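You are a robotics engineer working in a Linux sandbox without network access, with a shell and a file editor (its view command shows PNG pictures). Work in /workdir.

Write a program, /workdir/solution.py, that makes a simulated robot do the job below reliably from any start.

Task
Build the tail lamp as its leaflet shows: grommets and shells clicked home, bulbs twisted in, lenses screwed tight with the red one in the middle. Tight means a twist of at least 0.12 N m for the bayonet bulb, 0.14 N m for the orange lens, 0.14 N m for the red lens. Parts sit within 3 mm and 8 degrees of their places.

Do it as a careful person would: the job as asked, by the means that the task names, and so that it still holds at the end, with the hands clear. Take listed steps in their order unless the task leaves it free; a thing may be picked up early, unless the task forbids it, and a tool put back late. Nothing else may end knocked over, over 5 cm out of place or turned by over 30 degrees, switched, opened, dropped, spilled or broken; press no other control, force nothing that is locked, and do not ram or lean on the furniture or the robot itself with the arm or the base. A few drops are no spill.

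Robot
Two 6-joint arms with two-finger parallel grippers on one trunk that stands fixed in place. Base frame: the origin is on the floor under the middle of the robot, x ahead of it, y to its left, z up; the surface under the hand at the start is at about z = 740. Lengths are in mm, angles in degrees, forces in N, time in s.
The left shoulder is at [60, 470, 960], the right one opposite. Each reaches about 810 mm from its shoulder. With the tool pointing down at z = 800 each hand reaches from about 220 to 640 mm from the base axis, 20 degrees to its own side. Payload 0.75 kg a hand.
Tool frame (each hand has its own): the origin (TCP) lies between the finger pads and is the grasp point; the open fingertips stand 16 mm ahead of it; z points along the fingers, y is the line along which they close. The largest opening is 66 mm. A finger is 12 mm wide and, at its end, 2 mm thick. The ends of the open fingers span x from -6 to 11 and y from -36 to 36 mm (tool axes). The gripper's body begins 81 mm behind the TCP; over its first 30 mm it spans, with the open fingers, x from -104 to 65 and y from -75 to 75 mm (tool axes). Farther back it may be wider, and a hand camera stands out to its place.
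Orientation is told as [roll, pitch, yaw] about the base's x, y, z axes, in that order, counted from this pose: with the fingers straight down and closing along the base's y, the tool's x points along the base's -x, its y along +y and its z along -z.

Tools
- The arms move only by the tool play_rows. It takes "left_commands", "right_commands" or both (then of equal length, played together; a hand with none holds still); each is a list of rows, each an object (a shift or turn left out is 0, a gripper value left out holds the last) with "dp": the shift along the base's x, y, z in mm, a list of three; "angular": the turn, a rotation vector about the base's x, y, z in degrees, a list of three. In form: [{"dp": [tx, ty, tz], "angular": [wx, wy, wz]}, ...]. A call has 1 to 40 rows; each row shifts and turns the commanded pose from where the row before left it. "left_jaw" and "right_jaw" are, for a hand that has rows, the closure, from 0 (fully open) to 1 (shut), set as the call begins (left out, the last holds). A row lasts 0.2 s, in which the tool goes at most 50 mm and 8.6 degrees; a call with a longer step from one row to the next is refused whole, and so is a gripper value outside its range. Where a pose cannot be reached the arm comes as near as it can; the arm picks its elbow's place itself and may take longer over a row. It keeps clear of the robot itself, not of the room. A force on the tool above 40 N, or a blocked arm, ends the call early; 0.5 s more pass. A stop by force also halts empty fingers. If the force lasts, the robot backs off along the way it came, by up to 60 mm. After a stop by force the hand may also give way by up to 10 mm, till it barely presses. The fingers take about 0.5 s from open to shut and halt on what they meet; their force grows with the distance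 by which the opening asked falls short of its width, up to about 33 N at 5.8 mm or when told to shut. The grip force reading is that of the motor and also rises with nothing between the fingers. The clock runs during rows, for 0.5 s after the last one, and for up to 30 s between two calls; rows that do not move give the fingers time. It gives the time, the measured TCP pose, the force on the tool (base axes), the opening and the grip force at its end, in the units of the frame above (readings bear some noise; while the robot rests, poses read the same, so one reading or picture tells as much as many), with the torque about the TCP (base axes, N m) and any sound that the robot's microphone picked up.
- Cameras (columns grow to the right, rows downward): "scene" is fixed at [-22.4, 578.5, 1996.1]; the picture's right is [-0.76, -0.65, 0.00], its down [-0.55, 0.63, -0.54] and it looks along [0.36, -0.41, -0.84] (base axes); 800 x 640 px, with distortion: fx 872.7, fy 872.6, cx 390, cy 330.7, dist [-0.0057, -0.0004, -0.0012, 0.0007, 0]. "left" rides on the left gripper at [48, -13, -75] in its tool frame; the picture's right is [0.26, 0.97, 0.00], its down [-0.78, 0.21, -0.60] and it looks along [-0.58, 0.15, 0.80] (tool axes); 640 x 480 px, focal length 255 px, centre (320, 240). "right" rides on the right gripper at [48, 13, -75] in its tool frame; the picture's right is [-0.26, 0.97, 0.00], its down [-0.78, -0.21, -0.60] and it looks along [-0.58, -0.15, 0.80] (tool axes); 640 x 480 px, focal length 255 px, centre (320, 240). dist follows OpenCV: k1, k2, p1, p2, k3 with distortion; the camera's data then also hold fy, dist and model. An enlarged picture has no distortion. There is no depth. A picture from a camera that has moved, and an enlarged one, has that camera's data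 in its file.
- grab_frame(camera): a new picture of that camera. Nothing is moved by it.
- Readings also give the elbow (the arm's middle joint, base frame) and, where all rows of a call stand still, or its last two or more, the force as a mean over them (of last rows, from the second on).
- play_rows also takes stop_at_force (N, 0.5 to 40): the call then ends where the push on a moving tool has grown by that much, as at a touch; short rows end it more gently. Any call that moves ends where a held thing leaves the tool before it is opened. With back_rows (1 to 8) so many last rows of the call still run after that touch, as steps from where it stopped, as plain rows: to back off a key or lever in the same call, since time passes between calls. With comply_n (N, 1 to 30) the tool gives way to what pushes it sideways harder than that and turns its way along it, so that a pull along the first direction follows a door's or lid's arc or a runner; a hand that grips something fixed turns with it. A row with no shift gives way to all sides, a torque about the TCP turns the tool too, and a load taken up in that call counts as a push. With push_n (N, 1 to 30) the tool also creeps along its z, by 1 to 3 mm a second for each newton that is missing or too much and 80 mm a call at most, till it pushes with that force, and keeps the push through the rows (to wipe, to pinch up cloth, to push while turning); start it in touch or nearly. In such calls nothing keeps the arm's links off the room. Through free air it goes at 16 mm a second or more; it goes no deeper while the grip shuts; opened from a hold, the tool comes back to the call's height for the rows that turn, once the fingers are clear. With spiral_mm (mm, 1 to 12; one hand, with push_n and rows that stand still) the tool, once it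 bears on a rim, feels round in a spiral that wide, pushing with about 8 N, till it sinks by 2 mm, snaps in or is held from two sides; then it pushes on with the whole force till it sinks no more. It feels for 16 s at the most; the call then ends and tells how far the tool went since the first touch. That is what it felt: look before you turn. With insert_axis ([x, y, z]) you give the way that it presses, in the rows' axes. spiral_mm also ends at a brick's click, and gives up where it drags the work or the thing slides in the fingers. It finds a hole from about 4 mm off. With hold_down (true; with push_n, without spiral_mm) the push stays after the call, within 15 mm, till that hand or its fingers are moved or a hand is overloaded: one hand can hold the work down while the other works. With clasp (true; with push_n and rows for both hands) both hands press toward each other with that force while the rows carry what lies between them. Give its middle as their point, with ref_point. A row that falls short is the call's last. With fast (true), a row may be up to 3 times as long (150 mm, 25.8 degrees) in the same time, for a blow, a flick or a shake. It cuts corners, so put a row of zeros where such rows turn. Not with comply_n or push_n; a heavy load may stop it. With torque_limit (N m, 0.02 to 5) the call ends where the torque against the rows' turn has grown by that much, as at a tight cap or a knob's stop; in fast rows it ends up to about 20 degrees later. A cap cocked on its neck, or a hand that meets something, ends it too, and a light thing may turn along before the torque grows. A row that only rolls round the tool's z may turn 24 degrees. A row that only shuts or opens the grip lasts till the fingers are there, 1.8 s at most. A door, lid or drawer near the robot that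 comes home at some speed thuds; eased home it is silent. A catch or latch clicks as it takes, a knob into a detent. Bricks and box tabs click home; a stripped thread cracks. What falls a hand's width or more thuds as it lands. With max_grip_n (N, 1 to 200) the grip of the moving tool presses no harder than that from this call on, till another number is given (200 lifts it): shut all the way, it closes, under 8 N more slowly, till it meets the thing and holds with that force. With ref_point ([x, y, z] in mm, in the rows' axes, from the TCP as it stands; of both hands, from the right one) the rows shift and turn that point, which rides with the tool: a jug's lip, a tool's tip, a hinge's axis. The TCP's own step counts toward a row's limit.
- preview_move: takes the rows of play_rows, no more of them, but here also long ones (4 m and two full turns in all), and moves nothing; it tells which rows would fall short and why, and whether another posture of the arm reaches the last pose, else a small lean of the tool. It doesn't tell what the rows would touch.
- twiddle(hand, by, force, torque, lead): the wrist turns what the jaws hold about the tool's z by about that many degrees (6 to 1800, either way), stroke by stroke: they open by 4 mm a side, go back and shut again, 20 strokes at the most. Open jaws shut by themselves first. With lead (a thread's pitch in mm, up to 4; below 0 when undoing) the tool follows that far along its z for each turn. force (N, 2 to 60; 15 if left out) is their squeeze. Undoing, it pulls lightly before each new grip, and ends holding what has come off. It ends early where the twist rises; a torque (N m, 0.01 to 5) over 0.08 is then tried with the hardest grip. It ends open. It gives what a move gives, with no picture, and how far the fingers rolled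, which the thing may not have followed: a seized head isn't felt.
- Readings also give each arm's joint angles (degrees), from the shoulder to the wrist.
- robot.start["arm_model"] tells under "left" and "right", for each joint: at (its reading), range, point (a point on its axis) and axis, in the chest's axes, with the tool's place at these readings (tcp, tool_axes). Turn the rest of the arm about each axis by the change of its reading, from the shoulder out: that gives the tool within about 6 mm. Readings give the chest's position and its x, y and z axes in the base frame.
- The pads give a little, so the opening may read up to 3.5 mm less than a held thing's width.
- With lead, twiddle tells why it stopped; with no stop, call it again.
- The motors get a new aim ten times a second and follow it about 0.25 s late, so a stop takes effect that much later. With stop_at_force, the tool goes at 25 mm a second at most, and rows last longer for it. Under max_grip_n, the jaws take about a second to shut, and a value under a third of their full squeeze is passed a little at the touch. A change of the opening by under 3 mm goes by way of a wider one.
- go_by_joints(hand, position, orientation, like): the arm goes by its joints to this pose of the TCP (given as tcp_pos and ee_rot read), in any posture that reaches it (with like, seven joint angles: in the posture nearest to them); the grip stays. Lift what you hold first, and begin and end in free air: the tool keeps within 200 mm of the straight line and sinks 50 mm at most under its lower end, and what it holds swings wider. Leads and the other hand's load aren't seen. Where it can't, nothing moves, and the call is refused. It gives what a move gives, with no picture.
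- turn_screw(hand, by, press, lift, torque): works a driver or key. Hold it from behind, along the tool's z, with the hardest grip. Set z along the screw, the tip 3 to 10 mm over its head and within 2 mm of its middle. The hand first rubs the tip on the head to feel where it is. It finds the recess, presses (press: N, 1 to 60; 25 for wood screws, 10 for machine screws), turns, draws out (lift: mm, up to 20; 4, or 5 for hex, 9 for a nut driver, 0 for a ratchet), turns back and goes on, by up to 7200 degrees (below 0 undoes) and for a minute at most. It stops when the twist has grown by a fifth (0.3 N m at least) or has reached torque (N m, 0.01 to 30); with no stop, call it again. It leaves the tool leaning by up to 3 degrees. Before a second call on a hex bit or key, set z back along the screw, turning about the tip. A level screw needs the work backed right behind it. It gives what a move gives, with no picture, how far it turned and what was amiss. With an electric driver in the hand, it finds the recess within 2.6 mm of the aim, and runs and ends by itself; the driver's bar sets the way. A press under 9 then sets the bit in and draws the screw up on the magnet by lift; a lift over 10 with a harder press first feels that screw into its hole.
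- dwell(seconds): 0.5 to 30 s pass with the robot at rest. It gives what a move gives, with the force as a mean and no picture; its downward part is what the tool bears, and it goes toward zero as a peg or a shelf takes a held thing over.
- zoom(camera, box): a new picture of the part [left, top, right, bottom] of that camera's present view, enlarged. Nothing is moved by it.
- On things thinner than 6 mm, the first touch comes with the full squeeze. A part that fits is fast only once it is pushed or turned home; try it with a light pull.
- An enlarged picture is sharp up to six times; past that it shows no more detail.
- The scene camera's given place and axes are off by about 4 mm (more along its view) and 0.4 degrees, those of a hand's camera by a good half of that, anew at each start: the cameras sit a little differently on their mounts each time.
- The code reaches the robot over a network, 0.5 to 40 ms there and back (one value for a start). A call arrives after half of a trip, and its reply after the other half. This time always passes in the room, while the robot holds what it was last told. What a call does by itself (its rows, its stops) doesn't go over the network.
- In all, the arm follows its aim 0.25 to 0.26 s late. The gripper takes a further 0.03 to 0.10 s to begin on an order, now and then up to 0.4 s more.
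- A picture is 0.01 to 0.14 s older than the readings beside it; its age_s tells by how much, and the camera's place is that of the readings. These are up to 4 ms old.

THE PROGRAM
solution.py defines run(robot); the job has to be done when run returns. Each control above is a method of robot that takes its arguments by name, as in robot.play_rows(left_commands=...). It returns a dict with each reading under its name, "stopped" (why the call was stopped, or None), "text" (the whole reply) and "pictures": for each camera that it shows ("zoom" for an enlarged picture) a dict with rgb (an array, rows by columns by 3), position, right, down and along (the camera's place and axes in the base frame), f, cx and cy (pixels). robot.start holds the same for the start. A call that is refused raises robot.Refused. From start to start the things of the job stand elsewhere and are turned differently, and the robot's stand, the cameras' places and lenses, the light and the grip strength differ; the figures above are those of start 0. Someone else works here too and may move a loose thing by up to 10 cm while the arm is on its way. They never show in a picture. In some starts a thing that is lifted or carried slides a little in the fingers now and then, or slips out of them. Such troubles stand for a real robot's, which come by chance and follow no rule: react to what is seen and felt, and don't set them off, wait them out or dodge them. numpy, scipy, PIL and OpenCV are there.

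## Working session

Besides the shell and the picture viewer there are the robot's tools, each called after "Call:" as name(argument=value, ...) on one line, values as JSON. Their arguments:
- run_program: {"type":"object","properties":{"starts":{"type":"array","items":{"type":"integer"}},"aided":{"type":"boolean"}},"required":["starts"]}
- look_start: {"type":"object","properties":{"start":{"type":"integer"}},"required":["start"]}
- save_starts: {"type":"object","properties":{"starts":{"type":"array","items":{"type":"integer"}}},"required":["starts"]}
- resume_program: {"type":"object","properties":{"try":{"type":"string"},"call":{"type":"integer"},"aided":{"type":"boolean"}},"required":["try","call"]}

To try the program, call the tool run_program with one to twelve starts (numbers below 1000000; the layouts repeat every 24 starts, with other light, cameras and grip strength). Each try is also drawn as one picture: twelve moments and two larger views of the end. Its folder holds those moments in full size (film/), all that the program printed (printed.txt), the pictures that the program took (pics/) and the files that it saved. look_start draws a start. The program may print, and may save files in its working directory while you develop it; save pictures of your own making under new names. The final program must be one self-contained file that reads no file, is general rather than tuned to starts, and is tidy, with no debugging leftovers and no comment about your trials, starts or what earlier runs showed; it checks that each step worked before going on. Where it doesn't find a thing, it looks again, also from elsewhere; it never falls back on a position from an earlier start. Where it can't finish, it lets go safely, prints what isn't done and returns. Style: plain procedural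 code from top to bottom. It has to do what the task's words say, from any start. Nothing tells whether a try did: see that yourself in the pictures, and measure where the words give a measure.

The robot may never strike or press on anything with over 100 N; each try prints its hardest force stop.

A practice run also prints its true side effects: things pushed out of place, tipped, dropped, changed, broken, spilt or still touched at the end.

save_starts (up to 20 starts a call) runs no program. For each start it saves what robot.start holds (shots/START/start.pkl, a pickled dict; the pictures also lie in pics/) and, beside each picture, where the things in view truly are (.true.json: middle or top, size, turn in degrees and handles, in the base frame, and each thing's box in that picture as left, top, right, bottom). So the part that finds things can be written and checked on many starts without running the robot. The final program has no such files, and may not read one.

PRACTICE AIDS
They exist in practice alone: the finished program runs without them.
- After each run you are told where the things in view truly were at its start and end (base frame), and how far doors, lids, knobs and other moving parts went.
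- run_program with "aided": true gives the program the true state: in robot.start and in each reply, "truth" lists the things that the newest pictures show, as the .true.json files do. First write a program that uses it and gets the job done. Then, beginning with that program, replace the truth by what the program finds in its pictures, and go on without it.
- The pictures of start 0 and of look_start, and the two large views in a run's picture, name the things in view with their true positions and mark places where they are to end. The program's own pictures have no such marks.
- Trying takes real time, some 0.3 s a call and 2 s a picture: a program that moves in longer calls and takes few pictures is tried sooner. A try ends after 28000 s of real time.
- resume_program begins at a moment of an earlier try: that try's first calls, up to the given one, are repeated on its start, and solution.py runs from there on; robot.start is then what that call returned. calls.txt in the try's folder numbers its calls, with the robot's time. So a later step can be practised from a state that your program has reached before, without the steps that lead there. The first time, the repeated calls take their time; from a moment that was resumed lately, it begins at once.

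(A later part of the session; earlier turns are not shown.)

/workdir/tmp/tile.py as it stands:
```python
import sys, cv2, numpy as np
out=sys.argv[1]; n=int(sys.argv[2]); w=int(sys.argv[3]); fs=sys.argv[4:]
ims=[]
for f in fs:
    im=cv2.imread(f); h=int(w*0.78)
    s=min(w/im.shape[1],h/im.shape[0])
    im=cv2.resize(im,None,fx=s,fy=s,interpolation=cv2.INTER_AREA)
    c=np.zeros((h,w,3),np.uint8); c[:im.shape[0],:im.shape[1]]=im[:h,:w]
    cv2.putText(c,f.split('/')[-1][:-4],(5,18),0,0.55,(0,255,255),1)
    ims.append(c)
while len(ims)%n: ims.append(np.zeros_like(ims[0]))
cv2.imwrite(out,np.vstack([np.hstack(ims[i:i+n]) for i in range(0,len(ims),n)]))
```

View /workdir/tmp/top0.png

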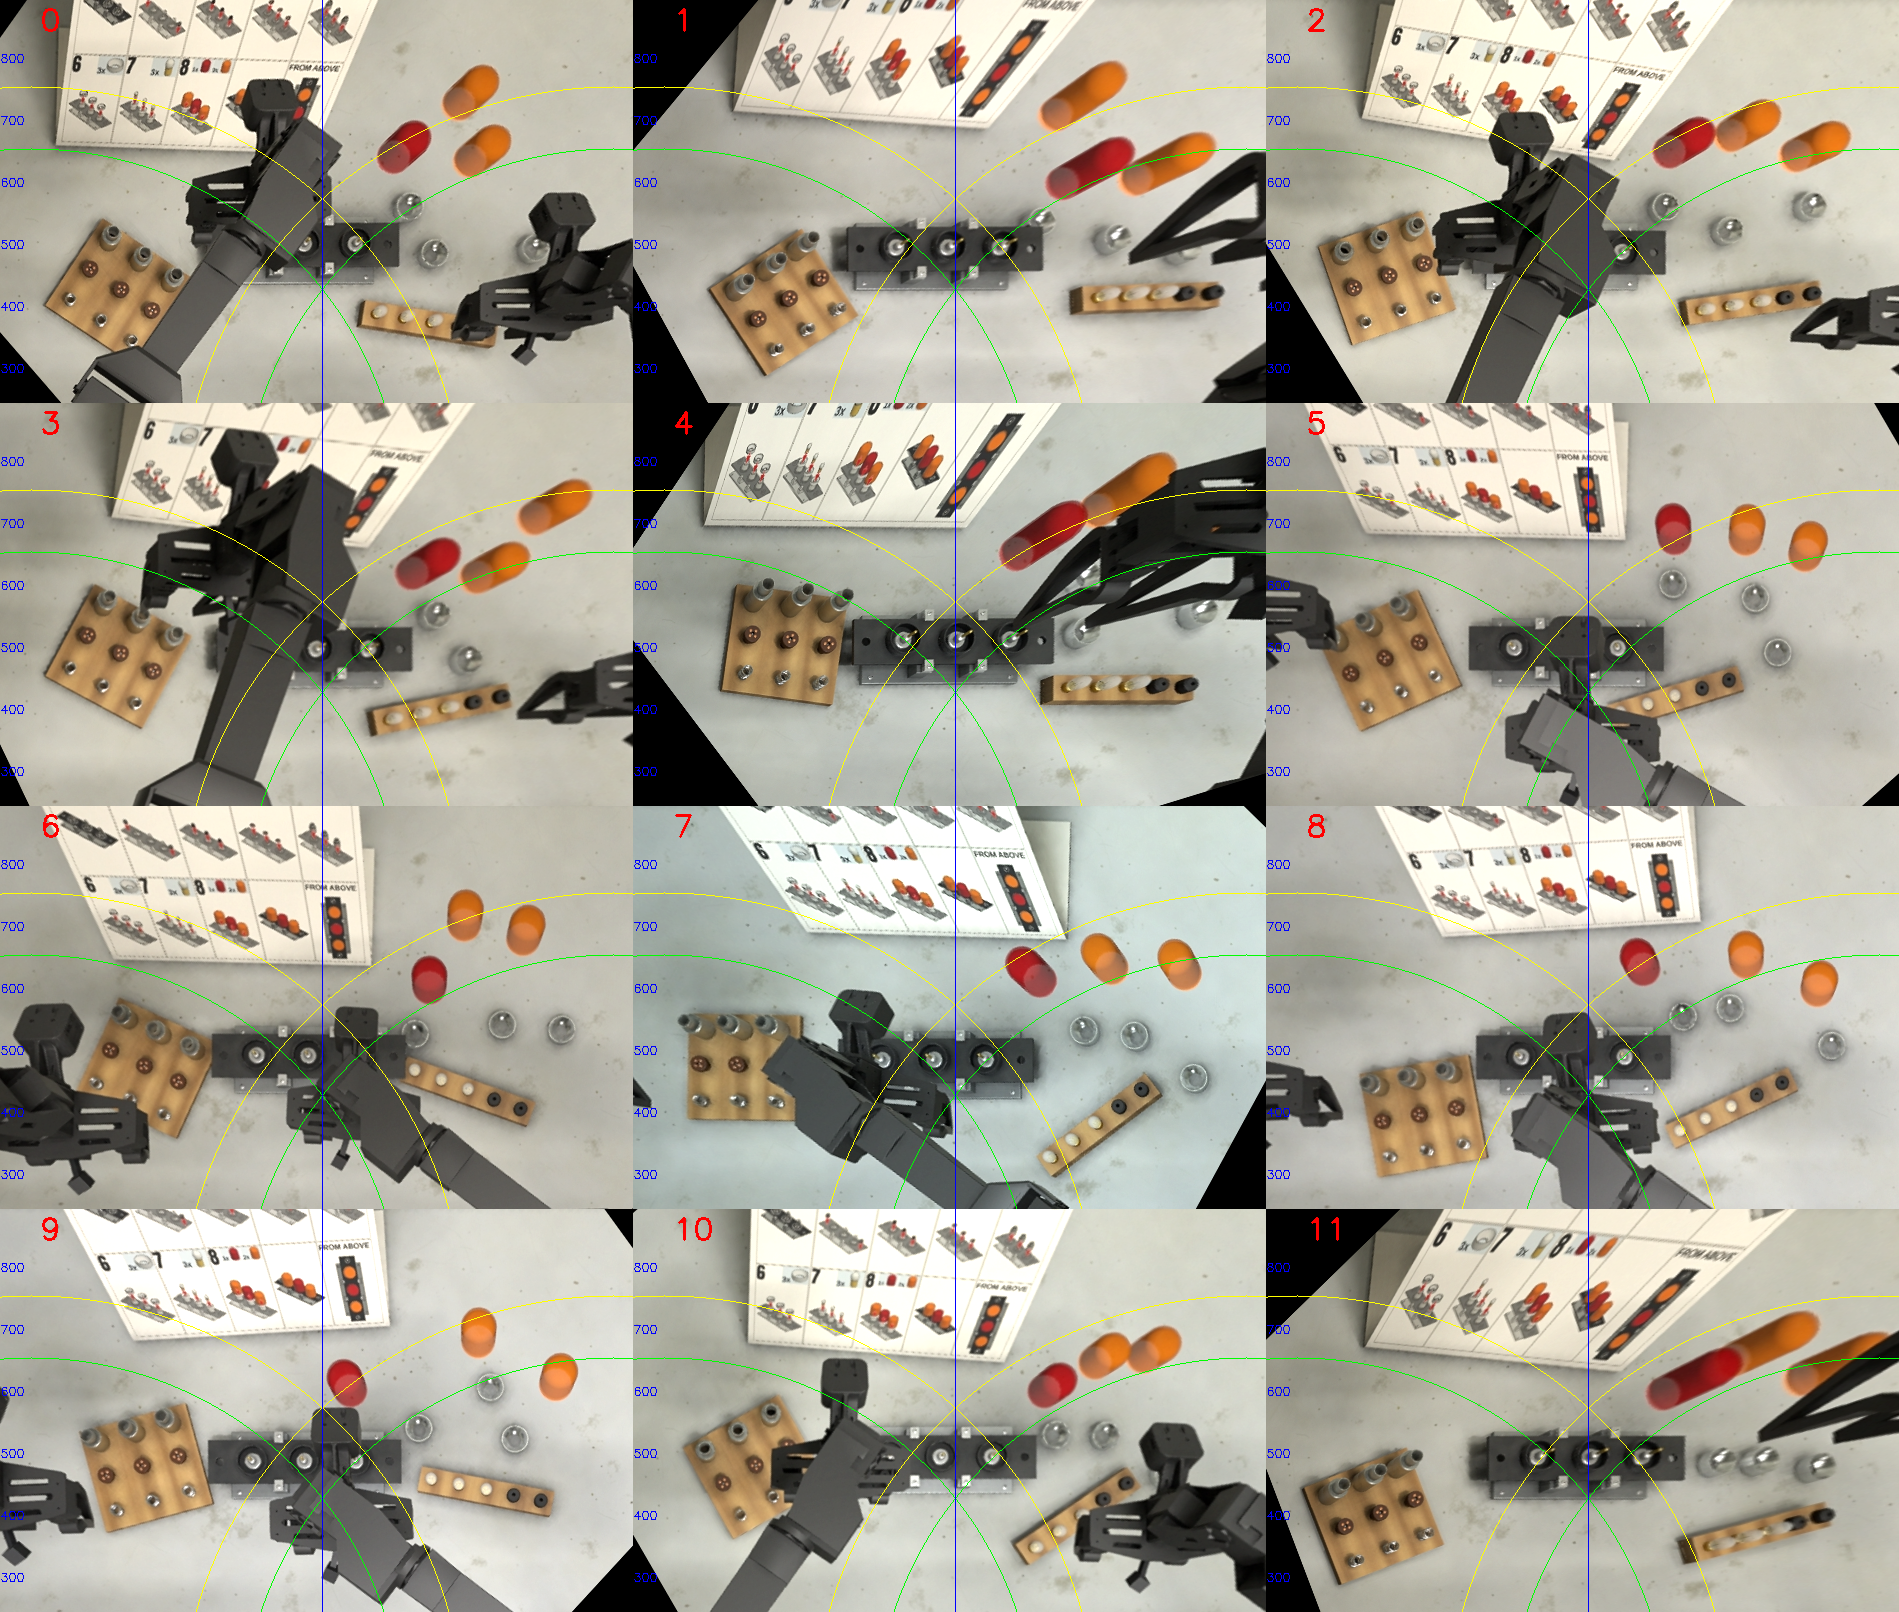

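View /workdir/tmp/top1.png

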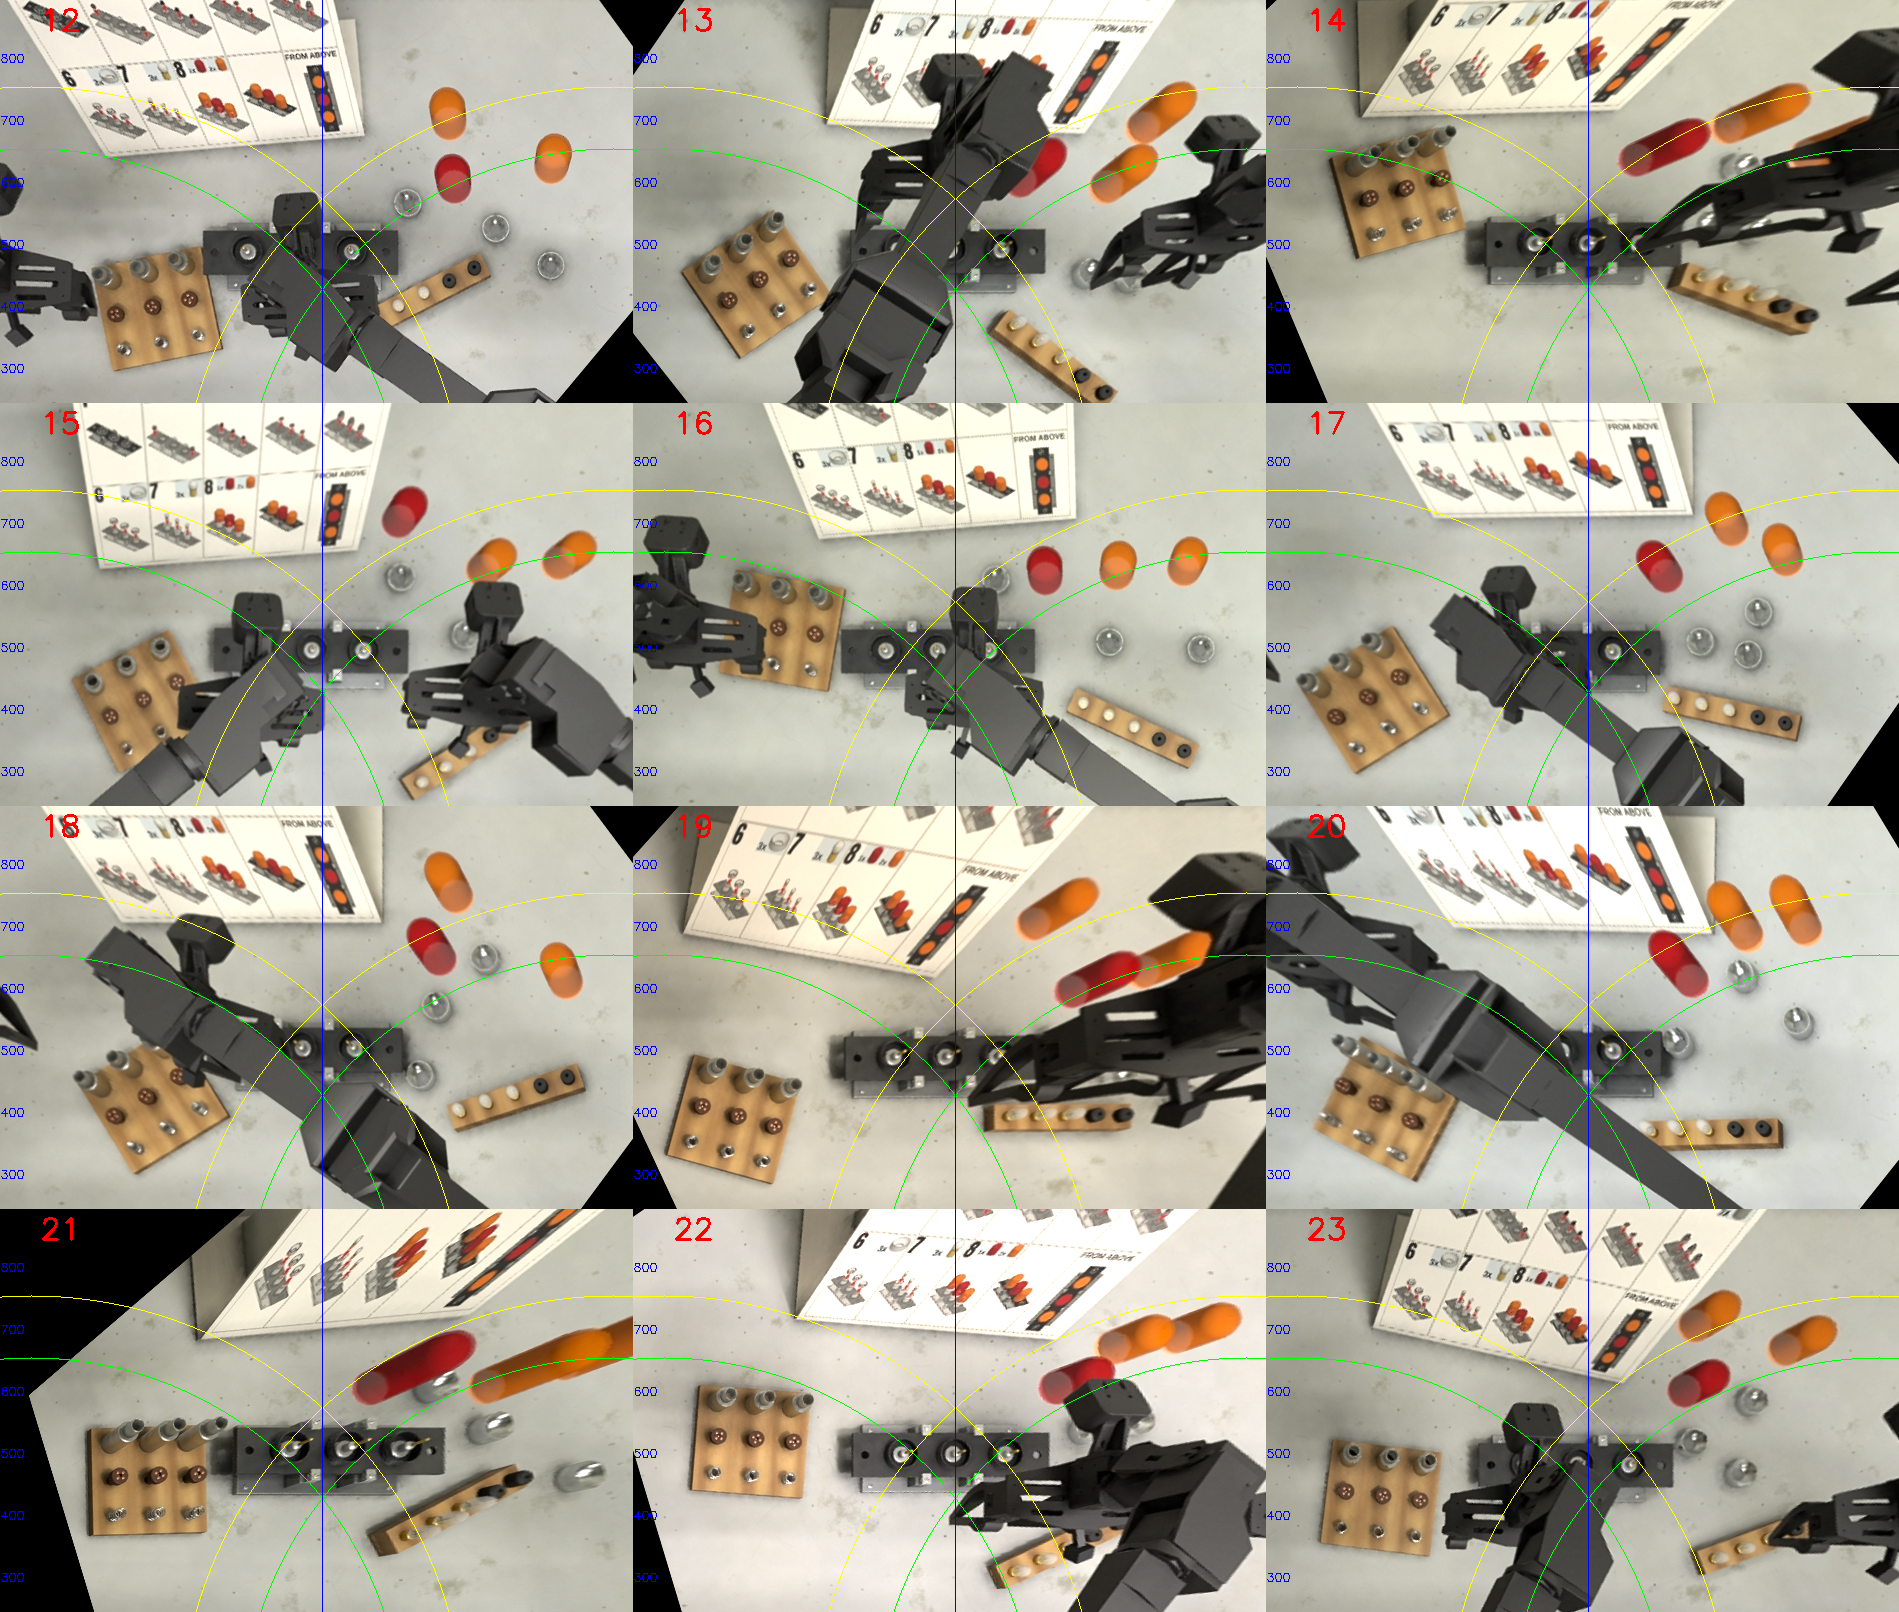

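```bash
cd /workdir; cat > solution.py <<'E'
import cv2, numpy as np, time
from scipy.spatial.transform import Rotation as Ro
R0=np.diag([-1.,1,-1])
def rot(r): return Ro.from_euler('xyz',r,degrees=True).as_matrix()@R0
def tool(az,tilt):
    return Ro.from_euler('z',az,degrees=True).as_matrix()@Ro.from_euler('y',-tilt,degrees=True).as_matrix()@R0
def run(robot):
    cmd={h:[np.array(robot.start[h+'_tcp_pos']),rot(robot.start[h+'_ee_rot'])] for h in ('left','right')}
    def show(h,r):
        e=Ro.from_matrix(rot(r[h+'_ee_rot'])@cmd[h][1].T).as_rotvec(degrees=True)
        print(r['time'],'cmd',cmd[h][0].round(1),'err',(r[h+'_tcp_pos']-cmd[h][0]).round(1),e.round(1),r[h+'_joint angles'],r[h+'_contact_force'],r[h+'_moment'],r['stopped'])
    def go(h,p,R,**k):
        dp=np.array(p)-cmd[h][0]; w=Ro.from_matrix(R@cmd[h][1].T).as_rotvec(degrees=True)
        n=int(max(np.linalg.norm(dp)/30,np.linalg.norm(w)/6))+1
        t=time.time()
        r=robot.play_rows(**{h+'_commands':[dict(dp=(dp/n).tolist(),angular=(w/n).tolist())]*n},**k)
        cmd[h]=[np.array(p,float),R]
        show(h,r)
        return r
    r=go('left',[380,250,950],tool(-30,0))
    print(r['text'], r['pictures'].keys())
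    r=robot.dwell(seconds=1); show('left',r); print(r['text'])
    r=go('right',[380,-250,950],tool(30,0))
    r=go('left',[450,100,880],tool(-40,15))
    robot.grab_frame(camera='left')
    r=go('left',[490,60,830],tool(-40,20))
    r=robot.dwell(seconds=1); show('left',r)
    r=robot.grab_frame(camera='left'); print(r['text'])
    r=robot.zoom(camera='left',box=[200,100,440,280]); print(r['text'])
    for ax in range(3):
        for s in [1]*6+[-1]*12+[1]*6:
            d=np.zeros(3); d[ax]=s*1.5
            go('left',cmd['left'][0]+d,cmd['left'][1])
        print()
    print(robot.preview_move(left_commands=[dict(dp=[200,-200,0])])['text'])
E
```

```text
(no output)
```

Call:
run_program(starts=[4])

```text
start 4: the program ran to its end; ended at 64 s after 82 calls; force stops 0; side effects: none; picture: runs/005_start4/film.png
truly, at the start (base frame, mm): coil spring middle [454.0, 343.0, 755.0], turned -98.0 degrees; brown rivet disc middle [511.0, 334.0, 759.0], turned -98.0 degrees; chrome reflector middle [604.0, -199.0, 747.0], turned -108.0 degrees; coil spring middle [446.0, 283.0, 755.0], turned -28.0 degrees; brown rivet disc middle [503.0, 275.0, 759.0], turned -73.0 degrees; chrome reflector middle [518.0, -198.0, 747.0], turned -81.0 degrees; coil spring middle [437.0, 224.0, 755.0], turned 42.0 degrees; brown rivet disc middle [495.0, 216.0, 759.0], turned -48.0 degrees; chrome reflector middle [548.0, -381.0, 747.0], turned -77.0 degrees; holder shell middle [569.0, 326.0, 767.0], turned -98.0 degrees; bayonet bulb middle [427.0, -163.0, 762.0], turned -90.0 degrees; orange lens middle [719.0, -231.0, 774.0], turned -68.0 degrees; holder shell middle [560.0, 267.0, 767.0], turned -98.0 degrees; bayonet bulb middle [427.0, -208.0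, 762.0], turned -90.0 degrees; red lens middle [651.0, -103.0, 774.0], turned -120.0 degrees; holder shell middle [552.0, 207.0, 767.0], turned -98.0 degrees
truly, at the end (base frame, mm): coil spring middle [454.0, 343.0, 755.0], turned -98.0 degrees; brown rivet disc middle [511.0, 334.0, 759.0], turned -98.0 degrees; chrome reflector middle [604.0, -199.0, 747.0], turned -108.0 degrees; coil spring middle [446.0, 283.0, 755.0], turned -28.0 degrees; brown rivet disc middle [503.0, 275.0, 759.0], turned -73.0 degrees; chrome reflector middle [518.0, -198.0, 747.0], turned -81.0 degrees; coil spring middle [437.0, 224.0, 755.0], turned 42.0 degrees; brown rivet disc middle [495.0, 216.0, 759.0], turned -48.0 degrees; chrome reflector middle [548.0, -381.0, 747.0], turned -77.0 degrees; holder shell middle [569.0, 326.0, 767.0], turned -98.0 degrees; bayonet bulb middle [427.0, -163.0, 762.0], turned -90.0 degrees; orange lens middle [719.0, -231.0, 774.0], turned -68.0 degrees; holder shell middle [560.0, 267.0, 767.0], turned -98.0 degrees; bayonet bulb middle [427.0, -208.0, 762.0], turned -90.0 degrees; red lens middle [651.0, -103.0, 774.0], turned -120.0 degrees; holder shell middle [552.0, 207.0, 767.0], turned -98.0 degrees
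  1.5 -0.1] [44.0, 44.2, 0.0, 70.1, -1.1, 47.4, 4.5] [1.9, -1.7, -1.3] [0.12, 0.1, 0.0] None
53.1 cmd [490.  60. 833.] err [ -4.1   3.  -12.1] [ 0.5  1.2 -0.1] [44.0, 44.2, 0.0, 70.1, -1.1, 47.1, 4.5] [3.1, -1.6, -0.1] [0.06, 0.08, 0.04] None
53.8 cmd [490.   60.  831.5] err [ -4.1   2.9 -10.5] [ 0.5  1.2 -0.1] [44.0, 44.2, 0.0, 70.1, -1.1, 47.1, 4.5] [0.7, -1.6, -1.2] [0.04, 0.07, 0.0] None
54.5 cmd [490.  60. 830.] err [-3.4  2.4 -8.4] [ 0.3  1.1 -0.2] [44.0, 44.2, 0.0, 70.1, -1.1, 46.8, 4.5] [2.4, -1.9, -0.8] [0.04, 0.09, 0.03] None
55.3 cmd [490.   60.  828.5] err [-3.1  1.6 -6.6] [ 0.2  0.9 -0.2] [44.0, 44.2, 0.0, 70.1, -1.1, 46.5, 4.5] [2.9, -2.7, 0.3] [0.07, 0.06, -0.03] None
56.0 cmd [490.  60. 827.] err [-3.2  1.7 -5.6] [ 0.1  0.8 -0.2] [44.0, 44.2, 0.0, 70.2, -1.1, 46.4, 4.5] [1.6, -2.4, 0.7] [0.06, 0.09, -0.01] None
56.8 cmd [490.   60.  825.5] err [-3.1  1.6 -4.1] [ 0.1  0.8 -0.2] [44.0, 44.2, 0.0, 70.3, -1.1, 46.3, 4.5] [0.7, 0.2, 0.7] [0.05, 0.01, -0.01] None
57.5 cmd [490.  60. 824.] err [-2.3  1.1 -2.7] [-0.1  0.6 -0.2] [44.0, 44.2, 0.0, 70.3, -1.1, 45.9, 4.5] [0.9, -1.1, -0.2] [0.07, 0.1, -0.02] None
58.3 cmd [490.   60.  822.5] err [-2.5  1.2 -1.9] [-0.2  0.5 -0.2] [44.0, 44.2, 0.0, 70.5, -1.1, 45.7, 4.5] [1.2, -0.3, 1.2] [0.06, 0.05, -0.02] None
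59.0 cmd [490.  60. 821.] err [-2.4  1.2 -0.6] [-0.2  0.5 -0.2] [44.0, 44.2, 0.0, 70.5, -1.1, 45.6, 4.5] [0.9, -1.5, 1.5] [0.08, 0.06, 0.0] None
59.7 cmd [490.   60.  822.5] err [-2.4  1.2 -2.2] [-0.2  0.5 -0.2] [44.0, 44.2, 0.0, 70.5, -1.1, 45.6, 4.5] [-1.2, 1.1, 0.5] [-0.06, -0.05, 0.01] None
60.5 cmd [490.  60. 824.] err [-2.8  1.6 -4.1] [-0.1  0.6 -0.2] [44.0, 44.2, 0.0, 70.5, -1.1, 45.8, 4.5] [-2.0, 1.9, 0.1] [-0.02, -0.09, 0.01] None
61.2 cmd [490.   60.  825.5] err [-3.   1.8 -5.7] [ 0.   0.8 -0.2] [44.0, 44.2, 0.0, 70.5, -1.1, 45.9, 4.5] [-0.9, 1.1, 0.1] [-0.11, -0.07, 0.01] None
62.0 cmd [490.  60. 827.] err [-3.6  2.3 -7.3] [ 0.2  0.9 -0.2] [44.0, 44.2, 0.0, 70.5, -1.1, 46.1, 4.5] [-1.1, 1.3, -0.2] [-0.09, -0.1, 0.01] None
62.7 cmd [490.   60.  828.5] err [-3.9  2.7 -8.9] [ 0.2  1.  -0.2] [44.0, 44.2, 0.0, 70.5, -1.1, 46.3, 4.5] [0.7, 0.4, -0.8] [-0.06, -0.01, 0.03] None
63.5 cmd [490.  60. 830.] err [ -3.9   3.  -10.4] [ 0.3  1.1 -0.2] [44.0, 44.2, 0.0, 70.5, -1.1, 46.5, 4.5] [0.0, 1.0, -0.7] [-0.1, -0.07, 0.04] None

left hand would fall short: row 1 (row 1: joint 2 at its end (1 is at the shoulder); short by 205.0 mm and 0.0 degrees; no clear posture reaches the last pose from here)
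```

```bash
cd /workdir; head -c 11000 runs/005_start4/printed.txt; ls runs/005_start4/pics | head -30
```

```text
1.6 cmd [380. 250. 950.] err [-1.   0.2 -2.2] [ 0.1  1.  -0.1] [34.3, 9.4, 0.0, 99.9, 0.5, 71.7, 4.1] [2.9, -3.0, -0.4] [0.09, 0.04, -0.02] None
time: 1.6
left_tcp_pos: [379.0, 250.2, 947.8]
left_ee_rot: [-0.4, 0.9, -30.1]
left_contact_force: [2.9, -3.0, -0.4]
left_moment: [0.09, 0.04, -0.02]
left_finger_gap: 65.9
left_grasp_force: 0.1
left_joint angles: [34.3, 9.4, 0.0, 99.9, 0.5, 71.7, 4.1]
left_elbow: [147.9, 409.7, 1247.1]
right_tcp_pos: [277.1, -79.6, 1083.9]
right_ee_rot: [-0.8, 0.4, 0.3]
right_contact_force: [-1.0, -1.1, -1.2]
right_moment: [0.03, -0.03, 0.02]
right_finger_gap: 65.7
right_grasp_force: 0.2
right_joint angles: [60.9, 19.5, 0.0, 58.9, 0.0, 102.6, 60.6]
right_elbow: [134.1, -335.9, 1220.8]
left joints allow a turn about the tool's z of: [180.0, -170.0]
chest position: [-0.1, -0.0, 960.1]
chest axes: [[1.0, 0.0, 0.0], [0.0, 1.0, 0.0], [0.0, 0.0, 1.0]] dict_keys([])
3.1 cmd [380. 250. 950.] err [-1.2  0.4 -3.3] [ 0.1  1.  -0.1] [34.3, 9.3, 0.0, 100.1, 0.5, 71.4, 4.0] [3.1, -2.2, 0.1] [0.09, 0.1, 0.01] None
time: 3.1
left_tcp_pos: [378.8, 250.4, 946.7]
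left_ee_rot: [-0.4, 0.9, -30.1]
left_contact_force: [3.1, -2.2, 0.1]
left_mean force: [3.4, -2.43, -0.12]
left_moment: [0.09, 0.1, 0.01]
left_finger_gap: 65.9
left_grasp_force: 0.1
left_joint angles: [34.3, 9.3, 0.0, 100.1, 0.5, 71.4, 4.0]
left_elbow: [148.2, 413.8, 1246.6]
right_tcp_pos: [277.1, -79.5, 1084.0]
right_ee_rot: [-0.8, 0.4, 0.3]
right_contact_force: [-1.1, -1.7, -1.4]
right_mean force: [-0.84, -1.88, -1.26]
right_moment: [0.03, 0.01, 0.0]
right_finger_gap: 65.7
right_grasp_force: 0.2
right_joint angles: [60.9, 19.5, 0.0, 58.8, 0.0, 102.6, 60.6]
right_elbow: [134.1, -335.9, 1220.8]
chest position: [-0.1, -0.0, 960.1]
chest axes: [[1.0, 0.0, 0.0], [0.0, 1.0, 0.0], [0.0, 0.0, 1.0]]
5.3 cmd [ 380. -250.  950.] err [-0.9 -1.   0.9] [ 0.3  1.1 -0.3] [34.0, 9.0, 0.0, 99.8, 1.0, 72.1, 4.0] [2.9, 2.6, 0.1] [-0.05, 0.02, -0.04] None
7.0 cmd [450. 100. 880.] err [-4.4  2.7 -1.7] [-0.2  0.8 -0.1] [43.7, 31.0, 0.0, 81.5, -0.3, 53.0, 3.8] [-2.7, 1.9, 0.5] [0.02, 0.08, 0.03] None
8.2 cmd [490.  60. 830.] err [-4.2  4.6 -3.3] [ 0.1  1.  -0.1] [43.8, 43.1, 0.0, 71.0, -0.9, 46.7, 4.3] [-2.9, 3.3, 1.7] [0.08, 0.1, 0.03] None
9.7 cmd [490.  60. 830.] err [-3.3  4.2 -3.1] [ 0.   0.9 -0.1] [43.8, 43.2, 0.0, 70.8, -1.0, 46.7, 4.4] [-2.9, 2.5, 1.4] [0.05, 0.06, 0.04] None
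taken
2.67 times; it has an f, cx and cy of its own
10.6 cmd [491.5  60.  830. ] err [-3.8  3.1 -1.8] [-0.2  0.7 -0.1] [43.8, 43.3, 0.0, 70.5, -1.0, 46.7, 4.4] [-3.3, 3.8, 0.5] [-0.03, -0.02, -0.01] None
11.3 cmd [493.  60. 830.] err [-4.1  2.  -2.2] [-0.2  0.7 -0.1] [43.8, 43.6, 0.0, 70.0, -1.0, 46.8, 4.4] [-2.6, 4.0, 0.6] [-0.01, -0.1, -0.04] None
12.0 cmd [494.5  60.  830. ] err [-4.4  1.6 -2.6] [-0.1  0.6 -0.2] [43.8, 43.9, 0.0, 69.6, -1.0, 47.0, 4.2] [-4.1, 3.3, -0.2] [-0.06, -0.04, 0.01] None
12.8 cmd [496.  60. 830.] err [-4.5  1.3 -2.4] [-0.1  0.6 -0.2] [43.7, 44.1, 0.0, 69.1, -1.0, 47.2, 4.1] [-3.9, 3.5, 0.4] [-0.02, -0.04, -0.02] None
13.5 cmd [497.5  60.  830. ] err [-3.7  1.9 -2.8] [-0.1  0.6 -0.2] [43.5, 44.4, 0.0, 68.6, -0.9, 47.4, 3.8] [-4.2, 3.7, -0.3] [-0.05, -0.1, -0.02] None
14.3 cmd [499.  60. 830.] err [-4.5  2.1 -2.3] [-0.1  0.6 -0.2] [43.4, 44.4, 0.0, 68.5, -0.9, 47.5, 3.7] [-4.2, 4.5, 1.5] [-0.08, -0.08, -0.04] None
15.0 cmd [497.5  60.  830. ] err [-3.   2.2 -2.7] [-0.1  0.6 -0.2] [43.4, 44.5, 0.0, 68.5, -0.9, 47.5, 3.7] [-3.5, 2.4, -0.1] [-0.04, -0.01, -0.02] None
15.7 cmd [496.  60. 830.] err [-1.5  2.2 -2.8] [-0.1  0.6 -0.2] [43.4, 44.5, 0.0, 68.5, -0.8, 47.5, 3.7] [0.8, 0.0, 0.3] [0.07, 0.06, 0.0] None
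16.5 cmd [494.5  60.  830. ] err [-0.5  2.9 -4. ] [-0.   0.7 -0.1] [43.4, 44.5, 0.0, 68.7, -0.8, 47.3, 3.8] [3.5, -1.5, -0.1] [0.05, 0.06, 0.0] None
17.2 cmd [493.  60. 830.] err [-1.4  3.5 -6.6] [ 0.1  1.  -0.1] [43.5, 44.5, 0.0, 69.2, -0.9, 47.2, 4.0] [2.6, -3.1, -0.2] [0.04, 0.08, 0.0] None
18.0 cmd [491.5  60.  830. ] err [-1.8  3.5 -8.7] [ 0.3  1.1 -0.1] [43.6, 44.4, 0.0, 69.6, -0.9, 47.0, 4.1] [2.9, -3.0, 0.2] [0.04, 0.11, 0.01] None
18.7 cmd [490.  60. 830.] err [ -2.6   4.3 -11.5] [ 0.5  1.3 -0.1] [43.7, 44.4, 0.0, 70.2, -1.0, 46.8, 4.3] [3.6, -3.0, -0.1] [0.03, 0.07, 0.02] None
19.4 cmd [488.5  60.  830. ] err [ -2.2   4.  -12. ] [0.5 1.4 0. ] [43.9, 44.4, 0.0, 70.3, -1.1, 46.7, 4.5] [3.7, -4.6, -0.8] [0.06, 0.09, 0.02] None
20.2 cmd [487.  60. 830.] err [ -2.2   4.9 -14.3] [0.7 1.5 0. ] [43.9, 44.4, 0.0, 70.8, -1.1, 46.4, 4.6] [3.5, -4.9, -1.2] [0.06, 0.12, 0.0] None
20.9 cmd [485.5  60.  830. ] err [ -2.7   4.6 -15.9] [ 0.7  1.6 -0.1] [44.1, 44.3, 0.0, 71.2, -1.2, 46.2, 4.8] [5.3, -4.0, -1.7] [0.05, 0.08, 0.03] None
21.7 cmd [484.  60. 830.] err [ -2.7   5.3 -17.4] [ 0.8  1.7 -0.1] [44.1, 44.2, 0.0, 71.7, -1.2, 46.0, 4.8] [5.0, -4.4, -2.5] [0.07, 0.07, -0.02] None
22.4 cmd [482.5  60.  830. ] err [ -2.8   4.8 -17.4] [ 0.7  1.6 -0.1] [44.3, 44.1, 0.0, 72.0, -1.3, 45.7, 5.0] [4.5, -4.3, -1.6] [0.06, 0.05, -0.01] None
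23.2 cmd [481.  60. 830.] err [ -2.    4.7 -16.7] [ 0.7  1.6 -0.1] [44.4, 43.9, 0.0, 72.1, -1.3, 45.7, 5.1] [4.8, -4.3, -2.6] [0.05, 0.11, 0.03] None
23.9 cmd [482.5  60.  830. ] err [ -3.8   4.5 -16.6] [ 0.8  1.5 -0. ] [44.4, 43.9, 0.0, 72.2, -1.3, 45.7, 5.2] [1.4, -2.4, -0.8] [0.0, 0.0, 0.03] None
24.7 cmd [484.  60. 830.] err [ -5.2   4.4 -16.4] [ 0.8  1.5 -0. ] [44.4, 43.9, 0.0, 72.1, -1.3, 45.7, 5.2] [1.6, -1.6, -2.3] [-0.07, -0.04, 0.01] None
25.4 cmd [485.5  60.  830. ] err [ -6.1   3.9 -15.3] [ 0.7  1.5 -0.1] [44.4, 43.9, 0.0, 72.0, -1.4, 45.8, 5.1] [-1.0, 0.7, -1.8] [-0.05, -0.08, 0.02] None
26.1 cmd [487.  60. 830.] err [ -6.    3.7 -13.6] [ 0.6  1.3 -0.1] [44.3, 43.9, 0.0, 71.6, -1.3, 46.0, 4.9] [-2.2, 1.9, -1.1] [-0.08, -0.09, -0.04] None
26.9 cmd [488.5  60.  830. ] err [ -4.8   2.7 -10.3] [ 0.4  1.1 -0.1] [44.2, 43.9, 0.0, 71.0, -1.3, 46.3, 4.8] [-2.4, 1.7, -0.8] [-0.02, -0.07, 0.01] None
27.6 cmd [490.  60. 830.] err [-5.1  1.8 -8.1] [ 0.3  0.9 -0.1] [44.2, 43.9, 0.0, 70.6, -1.2, 46.6, 4.7] [-3.0, 2.0, 0.2] [-0.04, -0.11, 0.01] None

28.4 cmd [490.   61.5 830. ] err [-3.8  1.5 -8. ] [ 0.2  1.  -0.2] [44.0, 43.9, 0.0, 70.6, -1.2, 46.6, 4.5] [1.6, -1.5, 0.8] [0.1, 0.04, 0.02] None
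29.1 cmd [490.  63. 830.] err [-3.3  1.4 -8.7] [ 0.3  1.1 -0.2] [43.8, 43.9, 0.0, 70.7, -1.1, 46.5, 4.4] [3.7, -3.1, -0.3] [0.09, 0.0, -0.02] None
29.9 cmd [490.   64.5 830. ] err [ -4.2   2.2 -12. ] [ 0.5  1.2 -0.1] [43.7, 43.9, 0.0, 71.3, -1.0, 46.1, 4.2] [3.5, -3.1, -0.8] [0.07, 0.05, -0.03] None
30.6 cmd [490.  66. 830.] err [ -4.    1.6 -12.5] [ 0.5  1.2 -0.1] [43.6, 43.8, 0.0, 71.4, -1.0, 46.1, 4.0] [3.7, -3.1, -0.8] [0.07, 0.06, 0.01] None
31.4 cmd [490.   67.5 830. ] err [ -4.    3.1 -15. ] [ 0.7  1.4 -0.1] [43.4, 43.8, 0.0, 72.0, -0.9, 45.8, 3.7] [4.5, -4.3, -1.9] [0.08, 0.06, -0.04] None
32.1 cmd [490.  69. 830.] err [ -4.6   3.  -16.4] [ 0.8  1.5 -0.2] [43.3, 43.8, 0.0, 72.3, -0.8, 45.7, 3.6] [4.2, -3.9, -0.8] [0.08, 0.06, 0.03] None
32.8 cmd [490.   67.5 830. ] err [ -4.6   4.7 -16.4] [ 0.8  1.5 -0.2] [43.3, 43.8, 0.0, 72.4, -0.8, 45.6, 3.6] [2.1, -2.1, -0.4] [-0.01, 0.01, -0.01] None
33.6 cmd [490.  66. 830.] err [ -4.5   6.  -16. ] [ 0.8  1.5 -0.2] [43.3, 43.7, 0.0, 72.3, -0.8, 45.6, 3.6] [-0.4, 1.3, -2.1] [-0.07, -0.05, 0.01] None
34.3 cmd [490.   64.5 830. ] err [ -4.2   5.7 -13.8] [ 0.6  1.5 -0.1] [43.4, 43.7, 0.0, 72.0, -0.8, 45.9, 3.9] [-0.1, 0.9, -1.5] [-0.12, -0.04, -0.01] None
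35.1 cmd [490.  63. 830.] err [ -3.4   4.7 -11. ] [ 0.4  1.2 -0.1] [43.5, 43.7, 0.0, 71.5, -0.9, 46.0, 4.0] [-0.8, 1.1, -0.8] [-0.08, -0.04, 0.01] None
35.8 cmd [490.   61.5 830. ] err [ -3.4   5.3 -10. ] [0.3 1.1 0. ] [43.6, 43.7, 0.0, 71.3, -0.9, 46.1, 4.2] [-2.1, 2.2, -0.5] [-0.12, -0.1, -0.01] None
36.5 cmd [490.  60. 830.] err [-3.   5.2 -8. ] [ 0.1  1.1 -0. ] [43.7, 43.7, 0.0, 70.9, -1.0, 46.3, 4.3] [-1.8, 1.8, -0.6] [-0.08, -0.05, 0.02] None
37.3 cmd [490.   58.5 830. ] err [-2.8  4.2 -5.7] [ 0.   0.9 -0. ] [43.9, 43.7, 0.0, 70.4, -1.1, 46.6, 4.5] [-2.6, 2.9, 0.1] [-0.06, -0.03, 0.01] None
38.0 cmd [490.  57. 830.] err [-2.5  4.6 -4.2] [-0.   0.8 -0. ] [44.0, 43.7, 0.0, 70.1, -1.1, 46.7, 4.6] [-2.7, 2.3, 0.0] [-0.09, -0.07, 0.01] None
38.8 cmd [490.   55.5 830. ] err [-1.8  4.8 -2.6] [-0.2  0.7 -0. ] [44.0, 43.8, 0.0, 69.7, -1.1, 46.9, 4.7] [-3.7, 4.9, 0.8] [-0.1, -0.07, 0.01] None
39.7 cmd [490.  54. 830.] err [-2.1  3.7 -3.1] [-0.2  0.7 -0.1] [44.2, 44.1, 0.0, 69.2, -1.2, 47.1, 4.9] [-4.0, 3.5, 0.7] [-0.1, -0.06, -0.01] None
40.5 cmd [490.   52.5 830. ] err [-2.3  3.6 -3. ] [-0.2  0.7 -0. ] [44.4, 44.3, 0.0, 68.8, -1.3, 47.3, 5.1] [-3.9, 3.1, 0.5] [-0.12, -0.04, 0.0] None
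41.2 cmd [490.  51. 830.] err [-2.6  3.9 -2.2] [-0.2  0.7 -0.1] [44.5, 44.4, 0.0, 68.5, -1.3, 47.5, 5.2] [-4.4, 4.6, 1.0] [-0.08, -0.06, 0.01] None
41.9 cmd [490.   52.5 830. ] err [-2.5  2.2 -2.7] [-0.2  0.7 -0.1] [44.5, 44.5, 0.0, 68.4, -1.3, 47.5, 5.2] [-0.4, 0.9, 0.8] [0.02, 0.06, 0.0] None
42.7 cmd [490.  54. 830.] err [-2.7  1.  -3.4] [-0.2  0.7 -0.1] [44.5, 44.5, 0.0, 68.6, -1.3, 47.4, 5.2] [1.4, -1.4, 0.8] [0.07, 0.08, 0.01] None
43.4 cmd [490.   55.5 830. ] err [-3.2  1.2 -5.7] [ 0.   0.8 -0.2] [44.4, 44.5, 0.0, 69.0, -1.3, 47.2, 5.0] [1.4, -2.1, 0.3] [0.08, 0.06, -0.01] None
44.2 cmd [490.  57. 830.] err [-3.4  1.3 -7.2] [ 0.2  0.9 -0.1] [44.3, 44.5, 0.0, 69.2, -1.3, 47.2, 4.9] [1.6, -3.0, -0.4] [0.11, 0.0, 0.0] None
44.9 cmd [490.   58.5 830. ] err [-3.9  1.9 -9.8] [ 0.4  1.1 -0.1] [44.2, 44.5, 0.0, 69.7, -1.3, 46.9, 4.8] [3.2, -3.0, -0.5] [0.08, 0.03, 0.01] None
45.6 cmd [490.  60. 830.] err [ -4.3   2.1 -11.4] [ 0.5  1.2 -0.1] [44.1, 44.5, 0.0, 70.1, -1.2, 46.8, 4.6] [4.0, -3.3, 0.0] [0.1, 0.04, 0.02] None

46.4 cmd [490.   60.  831.5] err [ -4.3   2.1 -12.8] [ 0.5  1.2 -0.1] [44.1, 44.5, 0.0, 70.1, -1.2, 46.8, 4.6] [1.9, -1.6, -1.2] [-0.04, -0.03, 0.01] None
47.1 cmd [490.  60. 833.] err [ -4.3   2.2 -14.2] [ 0.5  1.2 -0.1] [44.1, 44.5, 0.0, 70.1, -1.2, 46.8, 4.6] [2.0, -1.8, -1.4] [-0.06, -0.05, 0.03] None
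47.9 cmd [490.   60.  834.5] err [ -4.9   2.8 -15.9] [ 0.7  1.4 -0.1] [44.1, 44.4, 0.0, 70.1, -1.2, 47.1, 4.6] [2.0, -2.2, -2.1] [-0.03, -0.14, 0.03] None
48.6 cmd [490.  60. 836.] err [ -5.1   3.1 -17.4] [ 0.7  1.5 -0.1] [44.1, 44.4, 0.0, 70.1, -1.2, 47.2, 4.6] [1.9, -1.9, -2.2] [-0.02, -0.08, -0.02] None
49.4 cmd [490.   60.  837.5] err [ -5.3   3.2 -18.7] [ 0.8  1.5 -0.1] [44.0, 44.4, 0.0, 70.1, -1.2, 47.3, 4.6] [2.1, -2.2, -1.7] [-0.04, -0.04, -0.01] None
50.1 cmd [490.  60. 839.] err [ -5.5   3.8 -19.3] [ 0.9  1.6 -0.1] [44.0, 44.3, 0.0, 70.1, -1.2, 47.5, 4.5] [3.0, -2.3, -2.1] [-0.08, -0.08, -0.04] None
50.8 cmd [490.   60.  837.5] err [ -5.3   3.9 -17.5] [ 0.9  1.6 -0.1] [44.0, 44.2, 0.0, 70.1, -1.1, 47.6, 4.5] [2.0, -1.8, -1.6] [0.02, 0.03, 0.0] None
51.6 cmd [490.  60. 836.] err [ -5.    3.8 -15.6] [ 0.9  1.6 -0.1] [44.0, 44.2, 0.0, 70.1, -1.1, 47.6, 4.5] [1.9, -1.6, -1.7] [0.05, 0.04, 0.03] None
52.3 cmd [490.   60.  834.5] err [ -4.7   3.5 -13.8] [ 0.7  1.5 -0.1] [44.0, 44.2, 0.0, 70.1, -1.1, 47.4, 4.5] [1.9, -1.7, -1.3] [0.12, 0.1,000_left.json
000_left.png
000_right.json
000_right.png
000_scene.json
000_scene.png
006_left.json
006_left.png
009_left.json
009_left.png
010_zoom.json
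010_zoom.png
```

```bash
cd /workdir; R=runs/005_start4/pics; python3 tmp/tile.py tmp/a.png 3 660 $R/006_left.png $R/009_left.png $R/010_zoom.png; cat $R/009_left.json $R/010_zoom.json
python3 - <<'E'
import pickle, numpy as np
from scipy.spatial.transform import Rotation as Ro
np.set_printoptions(precision=4,suppress=True,linewidth=150)
for h in ('left','right'):
  acc=[]
  for s in range(24):
    m=pickle.load(open(f'shots/{s}/start.pkl','rb'))['arm_model'][h]
    P=np.array(m['point']);A=np.array(m['axis']);q=np.array(m['at']);t=np.array(m['tcp']);T=np.array(m['tool_axes']).T
    for j in [0,1,3,4,5,6]:
        R=Ro.from_rotvec(-q[j]*A[j]/np.linalg.norm(A[j]),degrees=True).as_matrix(); c=P[j].copy()
        P[j+1:]=(P[j+1:]-c)@R.T+c; A[j+1:]=A[j+1:]@R.T; t=R@(t-c)+c; T=R@T
    acc.append(np.vstack([P,A,t,T]))
  print(h);print(np.mean(acc,0)); print(np.std(acc,0).max(1))
E
```

```text
{"position": [425.1, 100.4, 882.0], "right": [0.4358, 0.8953, -0.0928], "down": [0.5465, -0.1812, 0.8176], "along": [0.7151, -0.407, -0.5683], "f": 254.6, "cx": 320.0, "cy": 240.0, "age_s": 0.022}{"position": [425.1, 100.4, 882.0], "right": [0.4358, 0.8953, -0.0928], "down": [0.5465, -0.1812, 0.8176], "along": [0.7151, -0.407, -0.5683], "f": 679.1, "cx": 320.0, "cy": 373.3, "age_s": 0.029}left
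[[ 60.     470.     -48.025 ]
 [ 60.     470.      -0.    ]
 [ 60.     470.      -0.    ]
 [119.5479 469.9937 300.0011]
 [119.5506 469.9983 500.0071]
 [119.5486 470.0082 599.9957]
 [119.549  469.9939 704.7375]
 [  0.       0.      -1.    ]
 [ -0.       1.       0.    ]
 [  0.       0.       0.    ]
 [ -0.       1.      -0.    ]
 [  0.       0.      -1.    ]
 [ -0.       1.      -0.    ]
 [  0.       0.      -1.    ]
 [119.4578 470.0001 799.7437]
 [  1.       0.0008  -0.0008]
 [ -0.0008   1.      -0.    ]
 [  0.0008   0.       1.    ]]
[0.0433 0.     0.     0.0313 0.0637 0.0667 0.0803 0.     0.0001 0.     0.0001 0.0001 0.0001 0.0001 0.0728 0.0001 0.0001 0.0001]
right
[[  60.     -470.      -48.0625]
 [  60.     -470.       -0.    ]
 [  60.     -470.       -0.    ]
 [ 119.5541 -469.9971  299.9897]
 [ 119.5443 -470.0037  499.9788]
 [ 119.5418 -470.0051  599.9967]
 [ 119.5492 -469.998   704.7329]
 [   0.        0.        1.    ]
 [  -0.        1.        0.    ]
 [   0.        0.        0.    ]
 [  -0.        1.       -0.    ]
 [  -0.       -0.        1.    ]
 [  -0.        1.        0.    ]
 [  -0.       -0.        1.    ]
 [ 119.4677 -469.9994  799.7334]
 [   1.       -0.0008   -0.0008]
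 [   0.0008    1.       -0.    ]
 [   0.0008    0.        1.    ]]
[0.0484 0.     0.     0.0328 0.0459 0.0503 0.066  0.     0.0001 0.     0.0001 0.0001 0.0001 0.0001 0.0795 0.0001 0.0001 0.0001]
```

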